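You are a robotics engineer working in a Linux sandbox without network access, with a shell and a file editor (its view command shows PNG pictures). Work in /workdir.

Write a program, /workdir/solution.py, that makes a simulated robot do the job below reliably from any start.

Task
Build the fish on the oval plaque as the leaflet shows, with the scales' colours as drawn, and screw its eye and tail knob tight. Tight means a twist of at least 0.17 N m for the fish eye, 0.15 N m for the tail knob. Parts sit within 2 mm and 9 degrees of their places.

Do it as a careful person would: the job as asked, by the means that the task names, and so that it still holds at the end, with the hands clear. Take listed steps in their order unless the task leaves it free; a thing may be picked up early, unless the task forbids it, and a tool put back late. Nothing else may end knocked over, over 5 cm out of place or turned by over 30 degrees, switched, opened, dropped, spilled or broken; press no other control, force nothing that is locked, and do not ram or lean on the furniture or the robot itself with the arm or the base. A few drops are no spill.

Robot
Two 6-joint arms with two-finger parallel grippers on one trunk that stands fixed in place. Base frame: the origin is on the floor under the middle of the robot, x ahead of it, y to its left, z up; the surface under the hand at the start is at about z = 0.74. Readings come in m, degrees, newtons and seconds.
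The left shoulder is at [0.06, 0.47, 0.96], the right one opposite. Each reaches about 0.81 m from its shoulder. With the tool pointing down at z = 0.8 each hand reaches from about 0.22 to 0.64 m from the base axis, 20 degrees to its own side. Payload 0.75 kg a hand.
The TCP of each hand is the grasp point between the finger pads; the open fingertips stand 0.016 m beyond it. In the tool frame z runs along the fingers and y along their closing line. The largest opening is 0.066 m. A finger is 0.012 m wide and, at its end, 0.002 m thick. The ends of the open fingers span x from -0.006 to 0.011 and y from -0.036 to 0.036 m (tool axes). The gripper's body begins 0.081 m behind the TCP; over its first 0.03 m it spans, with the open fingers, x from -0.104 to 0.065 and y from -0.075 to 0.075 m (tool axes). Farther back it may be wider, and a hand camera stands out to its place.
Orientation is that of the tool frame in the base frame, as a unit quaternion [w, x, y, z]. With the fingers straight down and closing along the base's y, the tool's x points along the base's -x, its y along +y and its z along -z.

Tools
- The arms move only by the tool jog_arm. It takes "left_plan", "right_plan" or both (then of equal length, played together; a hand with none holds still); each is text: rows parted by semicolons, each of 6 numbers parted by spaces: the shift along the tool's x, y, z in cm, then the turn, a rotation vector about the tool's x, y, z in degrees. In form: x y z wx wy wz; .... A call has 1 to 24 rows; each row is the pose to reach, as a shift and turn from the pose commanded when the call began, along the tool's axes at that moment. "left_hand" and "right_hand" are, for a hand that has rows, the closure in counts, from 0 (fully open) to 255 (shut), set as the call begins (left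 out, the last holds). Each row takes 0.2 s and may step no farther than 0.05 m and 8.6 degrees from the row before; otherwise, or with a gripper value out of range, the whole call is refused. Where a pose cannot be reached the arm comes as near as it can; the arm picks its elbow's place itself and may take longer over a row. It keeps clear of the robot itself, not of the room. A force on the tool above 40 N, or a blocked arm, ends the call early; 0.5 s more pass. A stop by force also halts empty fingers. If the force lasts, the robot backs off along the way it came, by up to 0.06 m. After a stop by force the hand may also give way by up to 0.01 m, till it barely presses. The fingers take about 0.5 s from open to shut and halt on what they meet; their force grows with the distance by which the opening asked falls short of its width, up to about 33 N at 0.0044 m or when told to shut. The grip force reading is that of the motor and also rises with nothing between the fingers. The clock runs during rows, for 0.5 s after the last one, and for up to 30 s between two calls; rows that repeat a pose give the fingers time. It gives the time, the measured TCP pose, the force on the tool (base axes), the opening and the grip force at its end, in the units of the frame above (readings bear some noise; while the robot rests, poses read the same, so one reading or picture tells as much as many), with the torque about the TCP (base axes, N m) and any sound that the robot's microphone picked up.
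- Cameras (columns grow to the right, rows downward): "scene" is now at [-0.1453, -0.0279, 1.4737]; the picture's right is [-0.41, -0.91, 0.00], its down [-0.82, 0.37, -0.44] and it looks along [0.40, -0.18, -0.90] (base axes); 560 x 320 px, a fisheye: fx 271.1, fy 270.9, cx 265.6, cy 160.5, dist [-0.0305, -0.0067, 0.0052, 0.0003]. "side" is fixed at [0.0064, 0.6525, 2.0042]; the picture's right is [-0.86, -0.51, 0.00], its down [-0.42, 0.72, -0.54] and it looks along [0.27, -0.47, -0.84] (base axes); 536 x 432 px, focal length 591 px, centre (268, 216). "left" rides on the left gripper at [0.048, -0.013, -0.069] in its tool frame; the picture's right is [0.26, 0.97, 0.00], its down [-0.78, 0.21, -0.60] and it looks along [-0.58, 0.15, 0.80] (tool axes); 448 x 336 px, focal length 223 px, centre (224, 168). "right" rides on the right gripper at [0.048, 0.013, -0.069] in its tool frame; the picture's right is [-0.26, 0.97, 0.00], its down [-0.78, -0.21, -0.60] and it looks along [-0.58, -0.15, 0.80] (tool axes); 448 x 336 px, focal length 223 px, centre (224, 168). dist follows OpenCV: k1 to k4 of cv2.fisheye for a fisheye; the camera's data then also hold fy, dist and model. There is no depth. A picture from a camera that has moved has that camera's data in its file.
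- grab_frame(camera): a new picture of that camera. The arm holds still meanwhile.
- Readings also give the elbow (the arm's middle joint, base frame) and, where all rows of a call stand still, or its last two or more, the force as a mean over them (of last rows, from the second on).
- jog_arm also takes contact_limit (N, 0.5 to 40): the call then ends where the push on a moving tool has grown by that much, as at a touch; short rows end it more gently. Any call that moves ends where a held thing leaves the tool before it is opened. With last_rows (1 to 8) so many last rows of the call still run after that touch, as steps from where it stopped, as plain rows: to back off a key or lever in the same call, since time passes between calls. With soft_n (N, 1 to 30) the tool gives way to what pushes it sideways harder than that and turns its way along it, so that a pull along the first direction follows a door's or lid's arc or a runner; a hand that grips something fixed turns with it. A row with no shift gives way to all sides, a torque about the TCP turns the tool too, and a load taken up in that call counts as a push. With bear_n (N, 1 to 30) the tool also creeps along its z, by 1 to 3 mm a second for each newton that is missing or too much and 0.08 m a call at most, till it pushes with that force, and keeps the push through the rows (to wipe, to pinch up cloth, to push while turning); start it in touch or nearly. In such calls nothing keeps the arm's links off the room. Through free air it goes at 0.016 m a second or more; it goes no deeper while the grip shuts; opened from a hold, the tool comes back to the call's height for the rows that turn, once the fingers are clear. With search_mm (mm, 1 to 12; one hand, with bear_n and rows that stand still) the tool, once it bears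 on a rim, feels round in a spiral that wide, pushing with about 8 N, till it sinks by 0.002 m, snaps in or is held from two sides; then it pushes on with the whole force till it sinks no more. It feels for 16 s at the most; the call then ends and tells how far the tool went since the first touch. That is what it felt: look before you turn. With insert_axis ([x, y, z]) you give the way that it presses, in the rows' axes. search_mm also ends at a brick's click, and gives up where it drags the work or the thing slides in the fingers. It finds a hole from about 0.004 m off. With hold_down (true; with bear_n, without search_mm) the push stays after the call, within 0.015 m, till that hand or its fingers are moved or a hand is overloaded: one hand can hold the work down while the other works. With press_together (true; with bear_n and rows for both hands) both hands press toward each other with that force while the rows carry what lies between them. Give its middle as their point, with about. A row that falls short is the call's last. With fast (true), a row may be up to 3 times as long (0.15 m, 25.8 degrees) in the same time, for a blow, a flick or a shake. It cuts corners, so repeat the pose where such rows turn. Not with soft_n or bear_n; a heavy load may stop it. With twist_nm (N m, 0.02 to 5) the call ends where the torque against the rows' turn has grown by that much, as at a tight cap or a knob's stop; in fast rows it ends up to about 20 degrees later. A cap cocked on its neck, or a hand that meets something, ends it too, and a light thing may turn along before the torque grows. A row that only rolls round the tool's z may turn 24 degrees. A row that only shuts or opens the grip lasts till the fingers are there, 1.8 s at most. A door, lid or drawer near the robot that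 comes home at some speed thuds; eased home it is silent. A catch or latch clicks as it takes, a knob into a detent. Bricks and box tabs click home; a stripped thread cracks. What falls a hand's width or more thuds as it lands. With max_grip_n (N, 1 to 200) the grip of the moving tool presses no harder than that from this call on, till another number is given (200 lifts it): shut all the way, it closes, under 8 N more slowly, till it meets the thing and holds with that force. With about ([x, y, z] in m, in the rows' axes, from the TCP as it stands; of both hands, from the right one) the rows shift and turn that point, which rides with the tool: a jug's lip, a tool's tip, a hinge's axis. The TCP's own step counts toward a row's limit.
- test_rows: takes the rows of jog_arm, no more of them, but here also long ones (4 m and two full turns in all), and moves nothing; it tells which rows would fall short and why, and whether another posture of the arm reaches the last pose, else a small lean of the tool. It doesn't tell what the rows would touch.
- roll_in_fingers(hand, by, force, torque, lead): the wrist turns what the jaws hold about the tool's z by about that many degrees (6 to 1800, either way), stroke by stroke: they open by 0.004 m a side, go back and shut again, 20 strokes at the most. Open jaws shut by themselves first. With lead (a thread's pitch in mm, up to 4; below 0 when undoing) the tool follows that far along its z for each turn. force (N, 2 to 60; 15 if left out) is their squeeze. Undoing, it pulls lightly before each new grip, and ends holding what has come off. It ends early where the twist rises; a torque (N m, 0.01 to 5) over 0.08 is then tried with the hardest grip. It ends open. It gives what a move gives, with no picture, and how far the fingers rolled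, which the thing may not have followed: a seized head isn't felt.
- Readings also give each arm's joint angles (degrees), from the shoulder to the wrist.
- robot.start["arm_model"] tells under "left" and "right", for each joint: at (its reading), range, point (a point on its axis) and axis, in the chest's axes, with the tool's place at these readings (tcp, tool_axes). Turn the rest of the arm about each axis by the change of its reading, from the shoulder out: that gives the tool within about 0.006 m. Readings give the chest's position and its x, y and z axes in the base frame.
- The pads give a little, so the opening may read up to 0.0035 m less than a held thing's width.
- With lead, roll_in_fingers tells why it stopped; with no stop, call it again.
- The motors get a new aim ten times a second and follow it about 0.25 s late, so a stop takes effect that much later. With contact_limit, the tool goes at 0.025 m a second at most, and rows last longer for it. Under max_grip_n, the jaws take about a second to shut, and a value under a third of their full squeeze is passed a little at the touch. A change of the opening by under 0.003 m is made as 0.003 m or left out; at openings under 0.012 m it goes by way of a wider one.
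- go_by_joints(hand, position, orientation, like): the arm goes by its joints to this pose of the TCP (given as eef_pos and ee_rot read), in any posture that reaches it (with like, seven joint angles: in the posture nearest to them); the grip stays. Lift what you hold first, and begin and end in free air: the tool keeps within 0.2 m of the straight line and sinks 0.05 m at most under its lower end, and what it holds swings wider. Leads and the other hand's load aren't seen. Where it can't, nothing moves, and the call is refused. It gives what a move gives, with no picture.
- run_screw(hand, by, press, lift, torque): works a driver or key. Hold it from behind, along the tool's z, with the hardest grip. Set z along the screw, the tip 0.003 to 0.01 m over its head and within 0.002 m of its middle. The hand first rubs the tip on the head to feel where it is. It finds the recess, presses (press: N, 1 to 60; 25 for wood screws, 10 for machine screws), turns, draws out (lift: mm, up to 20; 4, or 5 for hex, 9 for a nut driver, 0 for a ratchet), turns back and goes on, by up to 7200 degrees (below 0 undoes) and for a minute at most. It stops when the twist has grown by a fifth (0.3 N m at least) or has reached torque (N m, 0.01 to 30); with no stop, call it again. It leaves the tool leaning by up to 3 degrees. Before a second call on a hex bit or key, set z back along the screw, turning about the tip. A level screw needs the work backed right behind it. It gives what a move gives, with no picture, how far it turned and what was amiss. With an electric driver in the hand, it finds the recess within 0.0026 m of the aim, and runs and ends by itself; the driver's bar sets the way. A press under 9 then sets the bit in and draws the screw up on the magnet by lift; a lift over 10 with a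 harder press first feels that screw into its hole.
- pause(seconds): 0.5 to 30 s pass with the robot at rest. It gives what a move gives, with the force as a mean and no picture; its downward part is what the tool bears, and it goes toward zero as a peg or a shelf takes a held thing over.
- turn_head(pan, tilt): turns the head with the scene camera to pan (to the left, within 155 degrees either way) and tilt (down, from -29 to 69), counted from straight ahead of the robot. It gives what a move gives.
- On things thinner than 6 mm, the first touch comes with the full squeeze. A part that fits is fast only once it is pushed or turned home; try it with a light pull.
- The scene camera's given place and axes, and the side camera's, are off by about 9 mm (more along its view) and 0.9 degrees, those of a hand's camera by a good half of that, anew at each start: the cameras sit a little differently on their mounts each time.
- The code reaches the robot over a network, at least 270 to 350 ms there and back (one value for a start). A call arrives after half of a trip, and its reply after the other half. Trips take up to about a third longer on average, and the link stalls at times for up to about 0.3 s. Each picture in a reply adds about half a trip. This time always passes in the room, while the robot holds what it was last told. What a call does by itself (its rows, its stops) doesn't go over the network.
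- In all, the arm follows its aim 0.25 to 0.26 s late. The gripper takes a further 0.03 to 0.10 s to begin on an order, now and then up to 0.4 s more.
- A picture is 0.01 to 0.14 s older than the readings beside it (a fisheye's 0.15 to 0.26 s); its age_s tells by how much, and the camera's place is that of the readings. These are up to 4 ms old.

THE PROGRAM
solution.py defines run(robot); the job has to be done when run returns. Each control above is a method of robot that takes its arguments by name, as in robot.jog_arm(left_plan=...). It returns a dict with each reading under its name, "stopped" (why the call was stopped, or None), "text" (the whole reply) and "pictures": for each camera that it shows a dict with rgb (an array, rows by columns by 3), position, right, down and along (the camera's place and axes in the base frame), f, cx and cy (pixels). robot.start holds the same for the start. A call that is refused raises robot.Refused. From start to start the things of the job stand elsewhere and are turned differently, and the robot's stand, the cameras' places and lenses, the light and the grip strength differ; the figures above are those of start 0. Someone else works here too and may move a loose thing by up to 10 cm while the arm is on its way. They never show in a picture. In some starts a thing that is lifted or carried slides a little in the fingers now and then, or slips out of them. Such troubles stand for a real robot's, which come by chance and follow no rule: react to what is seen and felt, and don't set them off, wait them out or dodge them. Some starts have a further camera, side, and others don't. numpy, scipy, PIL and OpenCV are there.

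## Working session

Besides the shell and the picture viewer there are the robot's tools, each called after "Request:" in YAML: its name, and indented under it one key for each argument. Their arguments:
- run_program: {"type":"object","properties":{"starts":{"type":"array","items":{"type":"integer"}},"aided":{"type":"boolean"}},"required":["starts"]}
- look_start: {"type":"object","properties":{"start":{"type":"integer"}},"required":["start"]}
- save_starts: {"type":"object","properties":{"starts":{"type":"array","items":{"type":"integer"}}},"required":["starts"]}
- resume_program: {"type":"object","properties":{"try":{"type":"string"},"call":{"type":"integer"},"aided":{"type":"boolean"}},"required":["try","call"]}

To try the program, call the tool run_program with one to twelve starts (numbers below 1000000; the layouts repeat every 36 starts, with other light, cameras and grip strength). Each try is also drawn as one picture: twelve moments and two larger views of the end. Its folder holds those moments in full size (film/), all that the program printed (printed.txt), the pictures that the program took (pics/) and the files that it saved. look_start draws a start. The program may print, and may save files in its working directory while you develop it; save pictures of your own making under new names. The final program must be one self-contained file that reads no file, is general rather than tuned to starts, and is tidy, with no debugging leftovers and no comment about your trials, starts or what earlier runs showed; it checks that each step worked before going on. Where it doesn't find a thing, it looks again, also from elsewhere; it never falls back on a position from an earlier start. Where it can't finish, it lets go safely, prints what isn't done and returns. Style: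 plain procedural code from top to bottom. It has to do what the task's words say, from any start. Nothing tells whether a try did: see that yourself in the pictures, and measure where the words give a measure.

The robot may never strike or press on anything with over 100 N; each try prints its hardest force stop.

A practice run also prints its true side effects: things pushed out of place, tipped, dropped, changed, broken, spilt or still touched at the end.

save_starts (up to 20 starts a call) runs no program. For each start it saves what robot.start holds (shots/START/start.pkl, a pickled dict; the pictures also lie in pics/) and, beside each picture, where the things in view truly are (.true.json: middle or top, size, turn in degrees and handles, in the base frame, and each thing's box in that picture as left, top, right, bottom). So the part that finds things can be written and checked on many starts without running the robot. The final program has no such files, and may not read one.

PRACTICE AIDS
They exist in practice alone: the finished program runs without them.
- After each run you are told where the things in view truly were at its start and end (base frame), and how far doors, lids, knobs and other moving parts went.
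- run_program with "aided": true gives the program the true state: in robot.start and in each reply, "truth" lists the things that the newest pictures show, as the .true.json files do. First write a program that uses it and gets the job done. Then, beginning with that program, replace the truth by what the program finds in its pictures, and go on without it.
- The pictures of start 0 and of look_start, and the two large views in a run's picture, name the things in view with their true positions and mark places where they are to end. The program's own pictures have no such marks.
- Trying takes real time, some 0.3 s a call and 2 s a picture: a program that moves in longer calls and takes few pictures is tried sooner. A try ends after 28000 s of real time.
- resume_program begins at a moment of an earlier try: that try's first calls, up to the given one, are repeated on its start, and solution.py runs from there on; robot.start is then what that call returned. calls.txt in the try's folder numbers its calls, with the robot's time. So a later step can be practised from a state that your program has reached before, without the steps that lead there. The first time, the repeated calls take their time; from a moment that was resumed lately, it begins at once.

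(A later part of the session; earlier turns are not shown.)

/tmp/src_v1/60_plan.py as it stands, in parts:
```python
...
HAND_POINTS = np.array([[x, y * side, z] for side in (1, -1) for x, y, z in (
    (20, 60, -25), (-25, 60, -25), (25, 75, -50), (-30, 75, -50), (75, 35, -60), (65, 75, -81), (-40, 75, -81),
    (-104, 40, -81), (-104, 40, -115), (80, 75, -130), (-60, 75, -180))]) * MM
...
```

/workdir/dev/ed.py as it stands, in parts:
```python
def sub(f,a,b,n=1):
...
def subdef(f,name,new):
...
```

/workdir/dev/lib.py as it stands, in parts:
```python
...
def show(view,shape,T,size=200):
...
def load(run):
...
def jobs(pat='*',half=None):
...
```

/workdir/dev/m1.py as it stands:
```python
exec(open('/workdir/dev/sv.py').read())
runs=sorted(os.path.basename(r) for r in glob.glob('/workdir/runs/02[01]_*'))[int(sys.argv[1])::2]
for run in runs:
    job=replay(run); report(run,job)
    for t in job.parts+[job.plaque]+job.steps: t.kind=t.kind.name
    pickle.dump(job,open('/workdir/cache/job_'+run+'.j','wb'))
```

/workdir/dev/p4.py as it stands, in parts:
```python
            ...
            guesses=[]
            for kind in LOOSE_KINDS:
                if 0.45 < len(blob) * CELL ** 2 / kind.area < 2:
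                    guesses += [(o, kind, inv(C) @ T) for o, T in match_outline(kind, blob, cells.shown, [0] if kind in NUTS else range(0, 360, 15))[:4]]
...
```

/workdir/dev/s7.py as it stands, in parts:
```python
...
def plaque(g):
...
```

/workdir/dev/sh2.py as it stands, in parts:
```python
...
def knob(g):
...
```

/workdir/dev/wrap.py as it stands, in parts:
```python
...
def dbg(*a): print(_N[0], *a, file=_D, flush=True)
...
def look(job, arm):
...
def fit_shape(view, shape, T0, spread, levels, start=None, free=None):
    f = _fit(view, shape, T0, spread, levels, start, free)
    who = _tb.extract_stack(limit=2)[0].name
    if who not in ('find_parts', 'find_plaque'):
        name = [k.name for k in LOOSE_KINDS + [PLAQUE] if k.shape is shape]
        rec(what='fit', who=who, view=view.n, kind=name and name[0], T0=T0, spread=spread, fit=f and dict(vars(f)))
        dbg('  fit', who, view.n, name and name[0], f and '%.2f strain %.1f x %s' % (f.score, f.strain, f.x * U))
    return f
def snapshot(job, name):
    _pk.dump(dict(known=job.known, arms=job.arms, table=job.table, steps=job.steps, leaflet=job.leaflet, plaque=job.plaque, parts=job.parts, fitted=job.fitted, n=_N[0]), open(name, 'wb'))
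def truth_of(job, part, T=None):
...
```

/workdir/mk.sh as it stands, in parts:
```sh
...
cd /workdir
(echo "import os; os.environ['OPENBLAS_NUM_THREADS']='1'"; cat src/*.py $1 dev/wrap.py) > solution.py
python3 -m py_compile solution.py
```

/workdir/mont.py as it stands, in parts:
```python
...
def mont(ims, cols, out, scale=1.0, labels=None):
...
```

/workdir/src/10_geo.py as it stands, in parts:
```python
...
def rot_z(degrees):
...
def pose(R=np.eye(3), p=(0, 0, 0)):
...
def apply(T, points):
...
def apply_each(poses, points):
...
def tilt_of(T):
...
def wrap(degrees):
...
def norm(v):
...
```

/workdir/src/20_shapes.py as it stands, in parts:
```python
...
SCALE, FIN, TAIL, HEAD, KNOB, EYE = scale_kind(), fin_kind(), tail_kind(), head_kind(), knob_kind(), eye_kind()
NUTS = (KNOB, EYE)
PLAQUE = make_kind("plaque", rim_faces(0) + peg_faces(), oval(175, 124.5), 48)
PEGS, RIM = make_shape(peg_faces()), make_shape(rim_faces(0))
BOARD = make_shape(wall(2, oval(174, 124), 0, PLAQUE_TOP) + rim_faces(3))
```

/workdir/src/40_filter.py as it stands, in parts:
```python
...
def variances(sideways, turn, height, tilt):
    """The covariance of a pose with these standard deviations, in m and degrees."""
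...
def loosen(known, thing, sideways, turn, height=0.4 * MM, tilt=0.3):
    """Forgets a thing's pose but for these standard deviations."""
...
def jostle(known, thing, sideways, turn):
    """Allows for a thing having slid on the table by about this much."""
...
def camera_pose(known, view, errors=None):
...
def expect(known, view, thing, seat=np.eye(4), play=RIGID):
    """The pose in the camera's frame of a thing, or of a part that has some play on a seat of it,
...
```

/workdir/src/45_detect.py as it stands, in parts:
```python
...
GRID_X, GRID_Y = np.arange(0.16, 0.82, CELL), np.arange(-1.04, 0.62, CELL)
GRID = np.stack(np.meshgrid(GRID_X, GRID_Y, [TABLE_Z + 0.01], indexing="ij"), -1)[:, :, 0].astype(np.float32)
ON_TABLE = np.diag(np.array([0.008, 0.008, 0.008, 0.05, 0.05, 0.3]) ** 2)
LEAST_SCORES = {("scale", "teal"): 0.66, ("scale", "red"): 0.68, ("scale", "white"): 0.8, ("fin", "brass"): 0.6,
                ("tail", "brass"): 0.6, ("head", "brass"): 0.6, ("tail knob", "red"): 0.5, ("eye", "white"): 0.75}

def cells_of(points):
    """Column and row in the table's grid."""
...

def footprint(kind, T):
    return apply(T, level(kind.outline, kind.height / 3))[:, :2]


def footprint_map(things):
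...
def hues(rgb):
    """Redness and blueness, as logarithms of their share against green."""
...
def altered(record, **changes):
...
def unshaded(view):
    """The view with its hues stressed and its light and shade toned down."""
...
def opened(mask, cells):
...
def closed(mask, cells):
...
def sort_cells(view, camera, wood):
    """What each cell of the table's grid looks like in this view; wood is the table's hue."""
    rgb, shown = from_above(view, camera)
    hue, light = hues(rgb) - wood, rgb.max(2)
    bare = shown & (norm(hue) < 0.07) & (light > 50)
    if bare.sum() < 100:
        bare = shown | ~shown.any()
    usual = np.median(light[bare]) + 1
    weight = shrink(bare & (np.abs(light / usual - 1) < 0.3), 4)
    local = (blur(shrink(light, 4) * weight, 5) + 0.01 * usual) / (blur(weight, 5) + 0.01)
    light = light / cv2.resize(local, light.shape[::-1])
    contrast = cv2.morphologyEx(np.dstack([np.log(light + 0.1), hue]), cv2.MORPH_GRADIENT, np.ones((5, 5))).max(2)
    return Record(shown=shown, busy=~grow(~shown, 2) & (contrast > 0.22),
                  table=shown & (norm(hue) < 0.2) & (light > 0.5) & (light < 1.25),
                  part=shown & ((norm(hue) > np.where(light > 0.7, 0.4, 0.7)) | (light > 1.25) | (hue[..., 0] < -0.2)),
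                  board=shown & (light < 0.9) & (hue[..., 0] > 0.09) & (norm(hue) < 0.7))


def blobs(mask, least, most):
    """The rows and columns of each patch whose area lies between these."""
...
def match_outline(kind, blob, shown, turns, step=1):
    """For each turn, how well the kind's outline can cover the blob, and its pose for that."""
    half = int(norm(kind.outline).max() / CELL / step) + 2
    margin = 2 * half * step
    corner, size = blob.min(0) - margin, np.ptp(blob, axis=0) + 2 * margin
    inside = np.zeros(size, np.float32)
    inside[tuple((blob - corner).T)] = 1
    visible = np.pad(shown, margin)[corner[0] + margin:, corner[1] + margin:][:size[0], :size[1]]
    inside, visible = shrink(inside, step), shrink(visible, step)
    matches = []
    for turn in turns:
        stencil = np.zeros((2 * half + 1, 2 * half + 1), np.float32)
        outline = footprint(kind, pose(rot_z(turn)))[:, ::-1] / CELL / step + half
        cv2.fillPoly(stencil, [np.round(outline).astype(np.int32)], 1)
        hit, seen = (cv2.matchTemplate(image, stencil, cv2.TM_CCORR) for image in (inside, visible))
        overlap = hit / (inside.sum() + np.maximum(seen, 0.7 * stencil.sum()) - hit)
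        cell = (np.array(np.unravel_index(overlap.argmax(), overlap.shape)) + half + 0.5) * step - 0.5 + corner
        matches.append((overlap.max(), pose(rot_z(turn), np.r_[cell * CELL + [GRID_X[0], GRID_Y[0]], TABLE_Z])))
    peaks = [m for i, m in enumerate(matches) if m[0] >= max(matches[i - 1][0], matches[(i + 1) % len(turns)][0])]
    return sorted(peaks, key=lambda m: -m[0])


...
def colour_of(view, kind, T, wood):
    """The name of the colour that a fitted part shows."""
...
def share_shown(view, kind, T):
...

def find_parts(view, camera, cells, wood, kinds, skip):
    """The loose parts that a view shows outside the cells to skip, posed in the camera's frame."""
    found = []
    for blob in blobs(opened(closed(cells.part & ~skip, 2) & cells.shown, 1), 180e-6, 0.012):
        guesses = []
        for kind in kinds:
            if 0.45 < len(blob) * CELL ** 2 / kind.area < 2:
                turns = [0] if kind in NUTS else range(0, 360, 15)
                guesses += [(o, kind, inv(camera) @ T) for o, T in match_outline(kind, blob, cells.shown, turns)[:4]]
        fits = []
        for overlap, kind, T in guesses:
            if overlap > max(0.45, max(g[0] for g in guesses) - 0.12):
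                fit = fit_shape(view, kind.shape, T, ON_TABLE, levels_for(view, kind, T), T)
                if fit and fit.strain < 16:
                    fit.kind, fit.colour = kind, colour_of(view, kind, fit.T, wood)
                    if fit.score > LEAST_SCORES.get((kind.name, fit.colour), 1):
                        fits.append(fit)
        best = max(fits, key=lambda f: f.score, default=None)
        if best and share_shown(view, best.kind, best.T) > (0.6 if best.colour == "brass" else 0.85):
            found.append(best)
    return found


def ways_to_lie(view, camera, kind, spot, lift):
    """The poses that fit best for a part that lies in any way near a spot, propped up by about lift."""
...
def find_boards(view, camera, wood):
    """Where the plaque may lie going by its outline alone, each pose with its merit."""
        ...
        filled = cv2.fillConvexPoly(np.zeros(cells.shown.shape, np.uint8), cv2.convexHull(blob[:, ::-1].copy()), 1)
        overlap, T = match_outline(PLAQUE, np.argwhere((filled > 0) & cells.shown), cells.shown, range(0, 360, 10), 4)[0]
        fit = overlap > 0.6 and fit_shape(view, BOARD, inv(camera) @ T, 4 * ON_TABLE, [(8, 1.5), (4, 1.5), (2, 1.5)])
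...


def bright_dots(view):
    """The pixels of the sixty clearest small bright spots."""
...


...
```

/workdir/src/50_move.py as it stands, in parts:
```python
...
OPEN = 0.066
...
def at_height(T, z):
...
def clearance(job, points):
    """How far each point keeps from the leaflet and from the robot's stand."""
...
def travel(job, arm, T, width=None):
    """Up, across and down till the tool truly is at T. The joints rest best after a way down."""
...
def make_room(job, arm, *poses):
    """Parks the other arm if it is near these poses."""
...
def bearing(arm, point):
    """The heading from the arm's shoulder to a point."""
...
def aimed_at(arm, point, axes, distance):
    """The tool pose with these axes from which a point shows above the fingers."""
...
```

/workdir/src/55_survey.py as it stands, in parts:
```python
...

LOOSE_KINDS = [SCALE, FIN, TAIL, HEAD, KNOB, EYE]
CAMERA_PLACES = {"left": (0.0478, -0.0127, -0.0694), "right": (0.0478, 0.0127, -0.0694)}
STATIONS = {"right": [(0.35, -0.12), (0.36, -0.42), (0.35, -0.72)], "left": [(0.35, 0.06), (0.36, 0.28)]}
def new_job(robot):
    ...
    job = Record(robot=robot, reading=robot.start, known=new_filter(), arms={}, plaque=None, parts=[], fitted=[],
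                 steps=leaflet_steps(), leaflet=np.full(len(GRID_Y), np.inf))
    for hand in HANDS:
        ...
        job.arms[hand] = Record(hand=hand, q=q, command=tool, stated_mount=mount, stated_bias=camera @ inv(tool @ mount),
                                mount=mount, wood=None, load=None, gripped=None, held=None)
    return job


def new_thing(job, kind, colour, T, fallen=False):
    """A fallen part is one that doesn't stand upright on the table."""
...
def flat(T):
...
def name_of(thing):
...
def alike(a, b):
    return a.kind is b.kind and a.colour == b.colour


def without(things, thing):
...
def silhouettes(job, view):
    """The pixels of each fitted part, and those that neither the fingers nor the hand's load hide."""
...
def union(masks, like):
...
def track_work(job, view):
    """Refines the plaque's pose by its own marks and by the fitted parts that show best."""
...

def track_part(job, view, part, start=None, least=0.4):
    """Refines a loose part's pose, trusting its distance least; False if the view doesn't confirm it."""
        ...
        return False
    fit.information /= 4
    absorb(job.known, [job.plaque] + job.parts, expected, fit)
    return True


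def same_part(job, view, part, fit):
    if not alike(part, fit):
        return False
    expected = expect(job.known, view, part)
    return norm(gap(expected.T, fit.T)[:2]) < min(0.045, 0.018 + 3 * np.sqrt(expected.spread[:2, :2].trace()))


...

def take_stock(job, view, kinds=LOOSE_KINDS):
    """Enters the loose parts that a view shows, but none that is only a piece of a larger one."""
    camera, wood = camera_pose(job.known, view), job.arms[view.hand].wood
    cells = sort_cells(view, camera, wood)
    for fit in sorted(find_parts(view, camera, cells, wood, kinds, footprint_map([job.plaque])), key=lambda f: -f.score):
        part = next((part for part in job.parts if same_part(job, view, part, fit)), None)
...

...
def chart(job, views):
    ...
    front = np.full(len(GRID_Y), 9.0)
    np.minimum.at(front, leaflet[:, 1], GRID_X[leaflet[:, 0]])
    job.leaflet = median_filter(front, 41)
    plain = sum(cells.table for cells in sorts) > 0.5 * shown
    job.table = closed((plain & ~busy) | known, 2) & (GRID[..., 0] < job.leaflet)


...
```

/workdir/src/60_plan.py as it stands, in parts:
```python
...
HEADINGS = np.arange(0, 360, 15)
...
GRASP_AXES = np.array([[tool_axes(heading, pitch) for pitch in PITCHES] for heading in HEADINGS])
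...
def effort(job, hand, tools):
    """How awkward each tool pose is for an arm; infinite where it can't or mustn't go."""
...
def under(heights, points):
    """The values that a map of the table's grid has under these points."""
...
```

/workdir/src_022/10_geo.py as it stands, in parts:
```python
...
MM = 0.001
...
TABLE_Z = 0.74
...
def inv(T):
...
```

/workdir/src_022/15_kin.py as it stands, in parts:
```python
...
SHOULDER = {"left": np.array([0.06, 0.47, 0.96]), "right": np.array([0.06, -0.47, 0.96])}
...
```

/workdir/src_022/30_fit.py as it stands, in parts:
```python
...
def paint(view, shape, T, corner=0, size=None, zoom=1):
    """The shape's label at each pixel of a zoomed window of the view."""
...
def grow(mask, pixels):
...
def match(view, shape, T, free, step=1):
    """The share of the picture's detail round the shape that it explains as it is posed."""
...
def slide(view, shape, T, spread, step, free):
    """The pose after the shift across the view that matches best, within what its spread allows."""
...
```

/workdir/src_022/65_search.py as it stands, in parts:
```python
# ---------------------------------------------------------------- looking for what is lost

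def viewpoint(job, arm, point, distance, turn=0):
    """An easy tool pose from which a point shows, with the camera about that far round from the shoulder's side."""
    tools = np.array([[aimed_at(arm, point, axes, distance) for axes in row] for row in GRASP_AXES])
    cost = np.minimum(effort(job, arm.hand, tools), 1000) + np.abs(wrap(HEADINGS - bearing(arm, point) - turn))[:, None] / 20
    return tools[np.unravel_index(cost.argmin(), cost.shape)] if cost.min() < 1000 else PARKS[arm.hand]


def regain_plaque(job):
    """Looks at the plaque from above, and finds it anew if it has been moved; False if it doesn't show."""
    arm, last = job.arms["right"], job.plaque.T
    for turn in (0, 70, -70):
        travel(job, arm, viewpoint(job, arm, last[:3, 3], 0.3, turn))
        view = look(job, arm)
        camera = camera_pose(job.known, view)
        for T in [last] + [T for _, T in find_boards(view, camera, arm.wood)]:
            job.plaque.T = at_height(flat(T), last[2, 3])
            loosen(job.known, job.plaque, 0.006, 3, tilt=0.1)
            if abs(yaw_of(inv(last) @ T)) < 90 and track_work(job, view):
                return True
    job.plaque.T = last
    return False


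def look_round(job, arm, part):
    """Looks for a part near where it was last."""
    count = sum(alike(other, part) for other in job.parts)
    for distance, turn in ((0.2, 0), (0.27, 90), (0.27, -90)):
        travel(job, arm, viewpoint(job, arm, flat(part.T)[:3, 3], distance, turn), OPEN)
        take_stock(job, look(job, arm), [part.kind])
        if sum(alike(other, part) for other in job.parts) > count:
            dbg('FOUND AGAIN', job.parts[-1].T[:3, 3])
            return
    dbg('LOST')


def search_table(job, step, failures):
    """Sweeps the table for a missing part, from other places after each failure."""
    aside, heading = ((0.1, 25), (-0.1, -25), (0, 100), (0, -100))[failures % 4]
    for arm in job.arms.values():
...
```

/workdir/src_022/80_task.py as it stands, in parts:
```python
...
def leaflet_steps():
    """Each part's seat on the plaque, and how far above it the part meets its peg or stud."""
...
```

View /workdir/v/a.png

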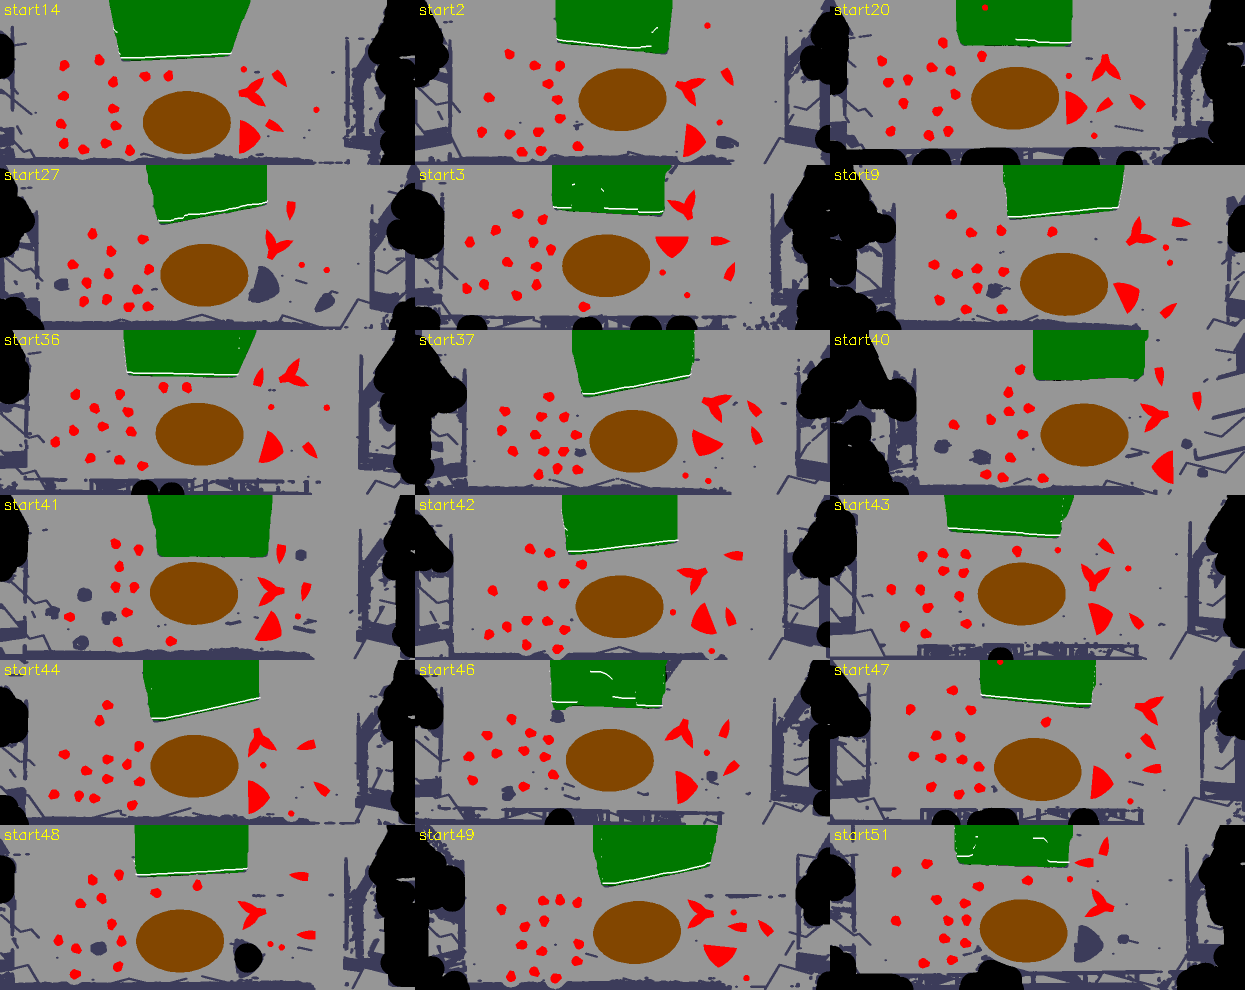

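```bash
cd /workdir && cat > /tmp/a.py <<'E'
exec(open('/workdir/dev/lib.py').read())
ims=[];lab=[]
for run,job in jobs('02*'):
    for p in job.parts:
        if p.kind is SCALE and p.colour=='white':
            d=[(norm(np.array(t['centre'][:2])-apply(p.T,[.0053,0,0])[:2]),t['name'][:4]) for t in job.truth if 'scale' in t['name']]
            dup=[q.colour for q in job.parts if q is not p and norm(q.T[:2,3]-p.T[:2,3])<.05]
            if min(d)[0]>.02 or min(d)[1]!='whit' or dup:
                print(run,p.T[:2,3],p.sightings,'%.3f %s'%min(d),dup)
    e=np.array([min([np.array(t['centre'][:2])-apply(p.T,[.0053,0,0])[:2] for t in job.truth if 'scale' in t['name']],key=norm) for p in job.parts if p.kind is SCALE]); e=e[norm(e)<.04]
    print('   ',run,'err',e.mean(0)*1e3,norm(e).max().round(3))
E
python3 /tmp/a.py
```

```text
    020_start14 err [5.18 1.15] 0.009
    020_start2 err [-1.32 -6.1 ] 0.01
020_start20 [0.28 0.22] 1 0.004 red  ['red']
    020_start20 err [1.46 1.79] 0.004
020_start27 [0.25 0.11] 1 0.003 red  ['red']
020_start27 [0.29 0.19] 1 0.003 red  ['red']
020_start27 [0.35 0.27] 1 0.005 red  ['red']
    020_start27 err [-2.54 -3.19] 0.006
020_start3 [ 0.25 -0.05] 1 0.212 red  ['red']
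    020_start3 err [10.45 -1.11] 0.014
    020_start9 err [-2.81 10.01] 0.018
    021_start36 err [1.2  2.93] 0.006
    021_start37 err [-0.55  0.67] 0.003
021_start40 [ 0.23 -0.07] 1 0.007 red  ['red']
    021_start40 err [-6.55 -5.02] 0.011
021_start41 [ 0.23 -0.06] 1 0.213 red  []
    021_start41 err [-3.45  3.9 ] 0.011
    021_start42 err [ 4.42 -3.78] 0.008
    021_start43 err [ 1.09 -2.44] 0.006
    021_start44 err [ 3.81 -1.32] 0.007
    021_start46 err [-1.81  0.39] 0.006
    021_start47 err [-1.32  2.42] 0.005
    021_start48 err [ 2.46 -3.8 ] 0.005
    021_start49 err [ 2.9  -3.26] 0.006
021_start51 [0.27 0.25] 1 0.118 red  ['red']
    021_start51 err [-1.32 -7.15] 0.011
```

```bash
cd /workdir && cat > /tmp/a.py <<'E'
exec(open('/workdir/dev/lib.py').read())
R=[]
for run,job in jobs('02*'):
    for p in job.parts:
        if p.kind is not SCALE: continue
        d=min((norm(np.array(t['centre'][:2])-apply(p.T,[.0053,0,0])[:2]),t['name'].split()[0]) for t in job.truth if 'scale' in t['name'])
        c=d[1] if d[0]<.03 else 'red'
        if c!=p.colour and any(q is not p and norm(q.T[:2,3]-p.T[:2,3])<.03 for q in job.parts): continue
        for v in job.V[:15]:
            ex=expect(job.known,v,p)
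            if ex.T[2,3]<.1 or share_shown(v,SCALE,ex.T)<.9: continue
            f=fit_shape(v,SCALE.shape,ex.T,ex.spread+variances(.002,2,0,0),[(1,1)])
            if not f or f.score<.4: continue
            l=paint(v,SCALE.shape,f.T); ins=((l==3)|(l==7))&v.free; core=~grow(~ins,1); px=v.rgb[core if core.sum()>12 else ins]
            h=np.median(hues(px)-job.arms[v.hand].wood,axis=0)
            R.append((c,h[0]+.5*h[1],h,np.median(px,axis=0),job.arms[v.hand].wood,run,show(v,SCALE.shape,f.T,100)[:100],colour_of(v,SCALE,f.T,job.arms[v.hand].wood)))
pickle.dump(R,open('/tmp/col.pkl','wb'))
ims=[];lab=[]
for c,key in (('red',lambda r:r[1]),('white',lambda r:-r[1]),('white',lambda r:r[2][0]),('teal',lambda r:-r[2][0])):
    S=sorted([r for r in R if r[0]==c],key=key); print(c,len(S),sum(r[7]!=c for r in S))
    for r in S[:12]: ims.append(r[6]); lab.append('%.2f'%key(r))
    for r in S[:12 if c=='red' else 4]: print('  %.2f'%r[1],r[2],r[3],r[4],r[5])
mont(ims,12,'/workdir/v/a.png',1,lab)
E
python3 /tmp/a.py
```

```text
red 332 13
  0.01 [ 0.01 -0.  ] [255. 255. 255.] [-0.01  0.  ] 021_start51
  0.02 [ 0.03 -0.02] [246. 255. 255.] [-0.06  0.02] 021_start41
  0.04 [ 0.05 -0.01] [255. 253. 253.] [-0.05  0.01] 020_start3
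  0.04 [0.04 0.01] [255. 255. 255.] [-0.04 -0.01] 020_start20
  0.04 [ 0.04 -0.  ] [255.  239.5 227. ] [ 0.01 -0.05] 020_start27
  0.06 [0.05 0.01] [255. 255. 255.] [-0.05 -0.01] 021_start40
  0.06 [0.05 0.01] [255. 255. 255.] [-0.05 -0.01] 021_start40
  0.07 [0.07 0.  ] [254.  231.  231.5] [ 0.01 -0.  ] 021_start41
  0.09 [ 0.09 -0.01] [255.  235.  234.5] [-0.01  0.  ] 021_start51
  0.11 [ 0.11 -0.  ] [254. 239. 231.] [-0.05 -0.01] 021_start40
  0.12 [0.12 0.  ] [253. 219. 209.] [ 0.01 -0.05] 020_start27
  0.12 [0.12 0.  ] [247. 214. 206.] [ 0.01 -0.05] 020_start27
white 172 0
  0.07 [ 0.09 -0.04] [255. 255. 254.] [-0.09  0.04] 021_start37
  0.06 [0.05 0.01] [255. 255. 254.] [-0.05 -0.01] 021_start40
  0.06 [0.05 0.01] [255. 255. 255.] [-0.05 -0.01] 021_start40
  0.06 [0.05 0.01] [255. 255. 254.] [-0.05 -0.01] 021_start40
white 172 0
  0.01 [-0.01  0.04] [255. 255. 253.] [ 0.01 -0.05] 020_start27
  -0.03 [-0.01 -0.04] [255. 248. 224.] [ 0.04 -0.05] 021_start40
  0.01 [-0.01  0.03] [254. 252. 247.] [ 0.01 -0.05] 020_start27
  0.01 [-0.01  0.03] [252. 250. 247.] [ 0.01 -0.05] 020_start27
teal 256 0
  -0.15 [-0.17  0.04] [195. 220. 215.] [ 0.05 -0.06] 020_start2
  -0.24 [-0.27  0.05] [140. 190. 198.] [-0.04 -0.  ] 021_start42
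  -0.26 [-0.28  0.04] [110. 162. 176.] [-0.07  0.04] 021_start49
  -0.31 [-0.34  0.05] [133. 199. 201.] [-0.01 -0.05] 021_start44
```

View /workdir/v/a.png

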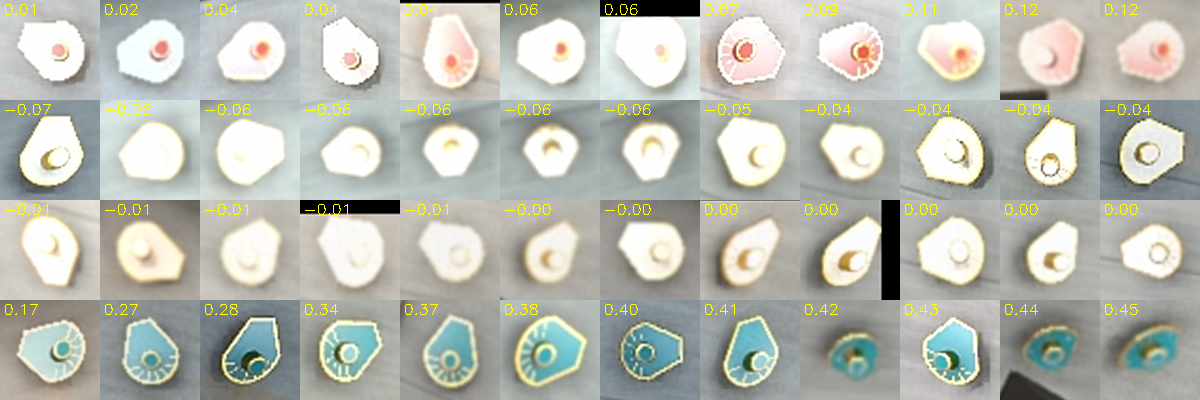

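```bash
cd /workdir && cat > /tmp/e.py <<'E'
exec(open('/workdir/dev/ed.py').read())
f='src/45_detect.py'
sub(f,'busy=~grow(~shown, 2)','busy=~grow(~shown, 4)')
sub(f,'''LEAST_SCORES = {("scale", "teal"): 0.66, ("scale", "red"): 0.68, ("scale", "white"): 0.8, ("fin", "brass"): 0.6,
                ("tail", "brass"): 0.6, ("head", "brass"): 0.6, ("tail knob", "red"): 0.5, ("eye", "white"): 0.75}''',
'''LEAST_SCORES = {"scale": {"teal": 0.58, "red": 0.64, "white": 0.8}, "fin": {"brass": 0.6, "white": 0.8},
                "tail": {"brass": 0.6, "white": 0.7}, "head": {"brass": 0.6, "white": 0.7},
                "tail knob": {"red": 0.5}, "eye": {"white": 0.72}}''')
sub(f,'"""For each turn, how well the kind\'s outline can cover the blob, and its pose for that."""','"""How well the kind\'s outline can cover the blob at one of these turns, and its pose for that."""')
sub(f,'''    peaks = [m for i, m in enumerate(matches) if m[0] >= max(matches[i - 1][0], matches[(i + 1) % len(turns)][0])]
    return sorted(peaks, key=lambda m: -m[0])
''','''    return max(matches, key=lambda entry: entry[0])
''')
sub(f,'range(0, 360, 10), 4)[0]','range(0, 360, 10), 4)')
subdef(f,'colour_of','''
def hue_name(view, pixels, wood):
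    core = ~grow(~pixels, 1)
    red, blue = np.median(hues(view.rgb[core if core.sum() > 12 else pixels]) - wood, axis=0)
    if red < -0.12:
        return "teal"
    if blue < -0.33 and red < -0.7 * blue:
        return "brass"
    return "red" if red + 0.5 * min(blue, 0) > 0.125 else "white"


def colour_of(view, kind, T, wood):
    """The name of the colour that a fitted part shows. Glare may whiten a scale's plate or its knob."""
    labels = paint(view, kind.shape, T) * view.free
    patches = [labels == 3, labels == 7] if kind is SCALE else [labels > 1]
    names = [hue_name(view, pixels, wood) for pixels in patches if pixels.sum() > 3]
    return next((name for name in names if name in ("red", "teal")), names[0] if names else None)
''')
sub(f,'''                turns = [0] if kind in NUTS else range(0, 360, 15)
                guesses += [(o, kind, inv(camera) @ T) for o, T in match_outline(kind, blob, cells.shown, turns)[:4]]
''','''                for turns in [[0]] if kind in NUTS else np.arange(0, 360, 15).reshape(6, 4):
                    overlap, T = match_outline(kind, blob, cells.shown, turns)
                    guesses.append((overlap, kind, inv(camera) @ T))
''')
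sub(f,'- 0.12):','- 0.15):')
sub(f,'LEAST_SCORES.get((kind.name, fit.colour), 1)','LEAST_SCORES[kind.name].get(fit.colour, 1)')
sub(f,'(0.6 if best.colour == "brass" else 0.85)','(0.6 if best.kind in (FIN, TAIL, HEAD) else 0.85)')

f='src/55_survey.py'
sub(f,'a.kind is b.kind and a.colour == b.colour','a.kind is b.kind and (a.kind is not SCALE or a.colour == b.colour)')
sub(f,'''def track_part(''','''def note_colour(job, view, part, T):
    """Corrects the colour of a scale that glare had whitened."""
    colour = colour_of(view, part.kind, T, job.arms[view.hand].wood)
    if colour in ("red", "teal") and not part.fallen:
        part.colour = colour


def track_part(''')
sub(f,'''    fit.information /= 4
''','''    note_colour(job, view, part, fit.T)
    fit.information /= 4
''')
sub(f,'''    if not alike(part, fit):
        return False
''','''    if part.kind is not fit.kind or {part.colour, fit.colour} == {"red", "teal"}:
        return False
''')
sub(f,'GRID_X[leaflet[:, 0]])','GRID_X[leaflet[:, 0]] + 0.01)')
sub(f,'''    job.table = closed((plain & ~busy) | known, 2) & (GRID[..., 0] < job.leaflet)
''','''    bare = opened(closed((plain & ~busy) | known, 2) & (GRID[..., 0] < job.leaflet), 8)
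    patches, sides = cv2.connectedComponents(bare.astype(np.uint8))[1], GRID_Y[known.any(0)]
    job.table = (patches == under(patches, job.plaque.T[:3, 3])) & (GRID_Y > sides[0] - 0.12) & (GRID_Y < sides[-1] + 0.15)
    job.parts = [part for part in job.parts if clearance(job, part.T[:3, 3]) > 0]
''')
subdef('src/60_plan.py','under','')
sub('src/45_detect.py','def footprint(kind','''def under(values, points):
    """The values that a map of the table's grid has under these points."""
    column, row = np.moveaxis(np.clip(cells_of(points), 0, np.array(values.shape[::-1]) - 1), -1, 0)
    return values[row, column]


def footprint(kind''')

open('/workdir/src/65_search.py','w').write('''# ---------------------------------------------------------------- looking for what is lost

SEARCH_PLACES = [np.array([x, y, TABLE_Z]) for x in (0.3, 0.55) for y in np.arange(-0.8, 0.41, 0.2)]


def viewpoint(job, arm, point, distance, turn):
    """An easy tool pose from which a point shows, about that far round from the shoulder's side, and its cost."""
    tools = np.array([[aimed_at(arm, point, axes, distance) for axes in row] for row in GRASP_AXES])
    cost = effort(job, arm.hand, tools) + np.abs(wrap(HEADINGS - bearing(arm, point) - turn))[:, None] / 20
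    cost += np.where(apply_each(tools, HAND_POINTS)[..., 2].min(-1) < TABLE_Z + 0.06, np.inf, 0)
    return tools[np.unravel_index(cost.argmin(), cost.shape)], cost.min()


def look_at(job, arm, point, distance, turn):
    """A picture of a point; None if the arm finds no place to take it from."""
    tool, cost = viewpoint(job, arm, point, distance, turn)
    if np.isinf(cost):
        return None
    make_room(job, arm, tool)
    travel(job, arm, tool, None if arm.load else OPEN)
    return look(job, arm)


def handiest_arm(job, point):
    return min(job.arms.values(), key=lambda arm: norm(point - SHOULDER[arm.hand]) + 0.15 * norm(point - arm.command[:3, 3]))


def regain_plaque(job):
    """Looks at the plaque from above, and finds it anew if it has been moved; False if it doesn't show."""
    last = job.plaque.T
    for side in (0, 70, -70):
        view = look_at(job, job.arms["right"], last[:3, 3], 0.3, side)
        for T in plaque_guesses(view, camera_pose(job.known, view), last) if view else []:
            job.plaque.T = at_height(flat(T), last[2, 3])
            loosen(job.known, job.plaque, 0.005, 3, tilt=0.1)
            if track_work(job, view) and match(view, RIM, expect(job.known, view, job.plaque).T, view.free) > 0.12:
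                return True
    job.plaque.T = last
    return False


def missing_kinds(job):
    """The kinds of which the steps that are left need more than are known."""
    return [kind for kind in LOOSE_KINDS if sum(p.kind is kind for p in job.parts) < sum(s.kind is kind for s in job.steps)]


def unexplained(job, view):
    """The view without the pixels that known parts take up."""
    camera = inv(camera_pose(job.known, view))
    masks = silhouettes(job, view)[0] + [paint(view, part.kind.shape, camera @ part.T) > 0 for part in job.parts]
    return altered(view, free=view.free & ~grow(union(masks, view.free), 2))


def check_parts(job, view):
    """Measures the plaque and the loose parts that a view shows well, and forgets those that are gone."""
    camera = inv(camera_pose(job.known, view))
    if share_shown(view, PLAQUE, camera @ job.plaque.T) > 0.3:
        jostle(job.known, job.plaque, 1 * MM, 0.4)
        track_work(job, view)
    for part in sorted(job.parts, key=lambda part: norm((camera @ part.T)[:3, 3])):
        if norm((camera @ part.T)[:3, 3]) < 0.32 and share_shown(view, part.kind, camera @ part.T) == 1:
            jostle(job.known, part, 2 * MM, 4)
            if not track_part(job, view, part, least=0.45):
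                dbg('GONE!', name_of(part), part.T[:2, 3])
                job.parts = without(job.parts, part)


def odd_spots(job, view):
    """The places on the table or the plaque where a view shows something that isn't accounted for."""
    cells = sort_cells(unexplained(job, view), camera_pose(job.known, view), job.arms[view.hand].wood)
    odd = opened(closed(cells.part, 1) & cells.shown, 2) & closed(job.table, 40) & (GRID[..., 0] < job.leaflet - 0.015)
    return [np.r_[GRID[tuple(blob.T)][:, :2].mean(0), TABLE_Z] for blob in blobs(odd, 170e-6, 0.015)
            if cells.busy[tuple(blob.T)].sum() > 25]


def identify(job, views, spot, kinds):
    """The part of one of these kinds that explains best what all the views show at a spot, and its score."""
    lift = 0.02 * under(footprint_map([job.plaque]), spot)
    cameras, best = [camera_pose(job.known, view) for view in views], Record(merit=0, score=0)
    for kind in kinds:
        for T in [T for view, camera in zip(views, cameras) for T in ways_to_lie(unshaded(view), camera, kind, spot, lift)]:
            fits = [fit_shape(unshaded(view), kind.shape, inv(camera) @ T, variances(0.004, 3, 0.004, 3), [(2, 1.2), (1, 1)])
                    for view, camera in zip(views, cameras)]
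            if all(fits):
                score = np.mean([[fit.score, match(view, kind.shape, fit.T, view.free)] for view, fit in zip(views, fits)])
                merit = (score - 0.002 * sum(fit.strain for fit in fits)) * kind.area ** 0.08
                if merit > best.merit:
                    best = Record(merit=merit, score=score, kind=kind, T=cameras[-1] @ fits[-1].T)
    return best


def inspect(job, spot, kinds):
    """Looks at a spot from two sides, and enters the part that lies there in whatever way."""
    arm, views = handiest_arm(job, spot), []
    for side in (60, -60):
        view = look_at(job, arm, spot, 0.16, side)
        if view:
            check_parts(job, view)
            views.append(unexplained(job, view))
    best = identify(job, views, spot, kinds)
    dbg('INSPECT!', spot[:2], '%.2f' % best.score, best.score and (best.kind.name, int(tilt_of(best.T)), best.T[:3, 3]))
    if best.score > 0.5:
        fallen = tilt_of(best.T) > (25 if best.kind in NUTS else 12) or under(footprint_map([job.plaque]), best.T[:3, 3])
        part = new_thing(job, best.kind, "white", best.T, fallen)
        note_colour(job, views[-1], part, inv(camera_pose(job.known, views[-1])) @ best.T)
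        loosen(job.known, part, 0.005, 5, *((0.004, 5) if fallen else ()))
        job.parts.append(part)
        track_part(job, views[-1], part)


def look_over(job, place, side, kind):
    """Looks for a part of this kind round a place, and brings what is known there up to date; True if it finds one."""
    count = sum(part.kind is kind for part in job.parts)
    view = look_at(job, handiest_arm(job, place), place, 0.27, side)
    if view:
        check_parts(job, view)
        for spot in sorted(odd_spots(job, view), key=lambda spot: norm(spot - place))[:4]:
            kinds = [k for k in LOOSE_KINDS if k in missing_kinds(job) or k is kind and sum(p.kind is k for p in job.parts) <= count]
            if kinds and norm(spot - place) < 0.22 and not under(footprint_map(job.parts), spot):
                inspect(job, spot, kinds)
    return sum(part.kind is kind for part in job.parts) > count


def search_table(job, kind, failures):
    """Looks for a part of this kind all over the table, from another side after each failure."""
    likeliest = job.lost.get(kind.name, job.plaque.T[:3, 3] + [0, 0.4 if kind is SCALE else -0.4, 0])
    places = sorted(SEARCH_PLACES, key=lambda place: norm(place - likeliest))
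    return any(look_over(job, place, (0, 90, -90)[failures % 3], kind) for place in places)


''')
sub('src/55_survey.py','steps=leaflet_steps(), leaflet=','steps=leaflet_steps(), lost={}, leaflet=')
sub('src/55_survey.py','gripped=None, held=None)','width=None, gripped=None, held=None)')
sub('src/55_survey.py','def take_stock(job, view, kinds=LOOSE_KINDS):','def take_stock(job, view):')
sub('src/55_survey.py','''    cells = sort_cells(view, camera, wood)
    for fit in sorted(find_parts(view, camera, cells, wood, kinds, footprint_map([job.plaque])), key=lambda f: -f.score):''','''    for fit in sorted(find_parts(view, camera, wood, footprint_map([job.plaque])), key=lambda fit: -fit.score):''')
sub('src/55_survey.py','LOOSE_KINDS = [SCALE, FIN, TAIL, HEAD, KNOB, EYE]\n','')
sub('src/20_shapes.py','NUTS = (KNOB, EYE)','LOOSE_KINDS, NUTS = [SCALE, FIN, TAIL, HEAD, KNOB, EYE], [KNOB, EYE]')
f='src/45_detect.py'
sub(f,'def find_parts(view, camera, cells, wood, kinds, skip):','def find_parts(view, camera, wood, skip):')
sub(f,'''    found = []
    for blob in blobs(opened(closed(cells.part & ~skip''','''    cells, found = sort_cells(view, camera, wood), []
    for blob in blobs(opened(closed(cells.part & ~skip''')
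sub(f,'        for kind in kinds:\n            if 0.45','        for kind in LOOSE_KINDS:\n            if 0.45')
sub(f,'def bright_dots(','''def plaque_guesses(view, camera, last):
    """Where the plaque most likely lies if it has been pushed from its last pose."""
    fits = []
    for turn in range(-40, 41, 10):
        T = inv(camera) @ last @ pose(rot_z(turn))
        T = slide(view, BOARD, T, variances(0.05, 0, 0, 0), 4, view.free)
        T = inv(camera) @ flat(camera @ T)
        fits.append(fit_shape(view, BOARD, T, variances(0.015, 8, 0.003, 0.5), [(8, 1.5), (4, 1.5), (2, 1.5), (1, 1.2)]))
    return [last] + [camera @ fit.T for fit in sorted(filter(None, fits), key=lambda fit: -fit.score)[:3]]


def bright_dots(''')
sub('dev/wrap.py','steps=job.steps, ','steps=job.steps, lost=job.lost, ')
sub('dev/wrap.py',"('find_parts', 'find_plaque')","('find_parts', 'ways_to_lie', 'identify', '<listcomp>', 'plaque_guesses')")
sub('dev/sv.py','steps=leaflet_steps(),','steps=leaflet_steps(),lost={},')
E
python3 /tmp/e.py; python3 --version; (python3 dev/m1.py 0 > /tmp/o0 & python3 dev/m1.py 1 > /tmp/o1; wait); cat /tmp/o0 /tmp/o1 | grep -v "missing {} extra {}"
```

```text
Python 3.13.15
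020_start20 missing {} extra {'head': 1} plaque [ 4.71 -1.3 ] 0.6
021_start40 missing {'red scale': 1, 'tail knob': 1, 'eye': 1} extra {'head': 1} plaque [5.52 2.69] -0.3
021_start47 missing {} extra {'head': 1} plaque [ 1.19 -2.91] -0.3
020_start27 missing {} extra {'head': 1} plaque [1.15 1.2 ] -0.1
020_start9 missing {'red scale': 1} extra {} plaque [ -3.24 -10.87] -1.5
021_start37 missing {'eye': 1} extra {} plaque [-2.03 -5.91] -0.3
021_start41 missing {'teal scale': 1, 'white scale': 2, 'eye': 1} extra {} plaque [ 9.68 -8.51] -0.9
021_start46 missing {'eye': 1} extra {} plaque [-3.89 -2.25] -1.5
021_start51 missing {'tail knob': 1} extra {} plaque [7.84 3.27] 0.4
```

```bash
cd /workdir && cat > /tmp/a.py <<'E'
exec(open('/workdir/dev/lib.py').read())
ims=[];lab=[]
LS=LEAST_SCORES; LEAST_SCORES={k:{c:.35 for c in ('red','teal','white','brass')} for k in LS}
for run,job in jobs('02*',int(sys.argv[1])):
    for v in job.V[:15]:
        C=camera_pose(job.known,v)
        for f in find_parts(v,C,job.arms[v.hand].wood,footprint_map([job.plaque])):
            W=C@f.T; ok=f.score>LS[f.kind.name].get(f.colour,1); near=any(norm(p.T[:2,3]-W[:2,3])<.04 for p in job.parts)
            if (f.colour=='white' and f.kind in (HEAD,TAIL,FIN) and ok) or (not near and under(closed(job.table,30),W[:3,3])):
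                ims.append(show(v,f.kind.shape,f.T,110)); lab.append('%s %s %.2f'%(run[9:],f.colour[0],f.score))
pickle.dump((ims,lab),open('/tmp/i%s.pkl'%sys.argv[1],'wb'))
E
cat > dev/mm.py <<'E'
exec(open('/workdir/dev/lib.py').read())
a,b=[pickle.load(open('/tmp/i%d.pkl'%i,'rb')) for i in (0,1)]; print(len(a[0])+len(b[0]))
mont((a[0]+b[0])[:int(sys.argv[2])],int(sys.argv[1]),'/workdir/v/a.png',1,a[1]+b[1])
E
(python3 /tmp/a.py 0 & python3 /tmp/a.py 1; wait); python3 dev/mm.py 12 48
```

```text
58
```

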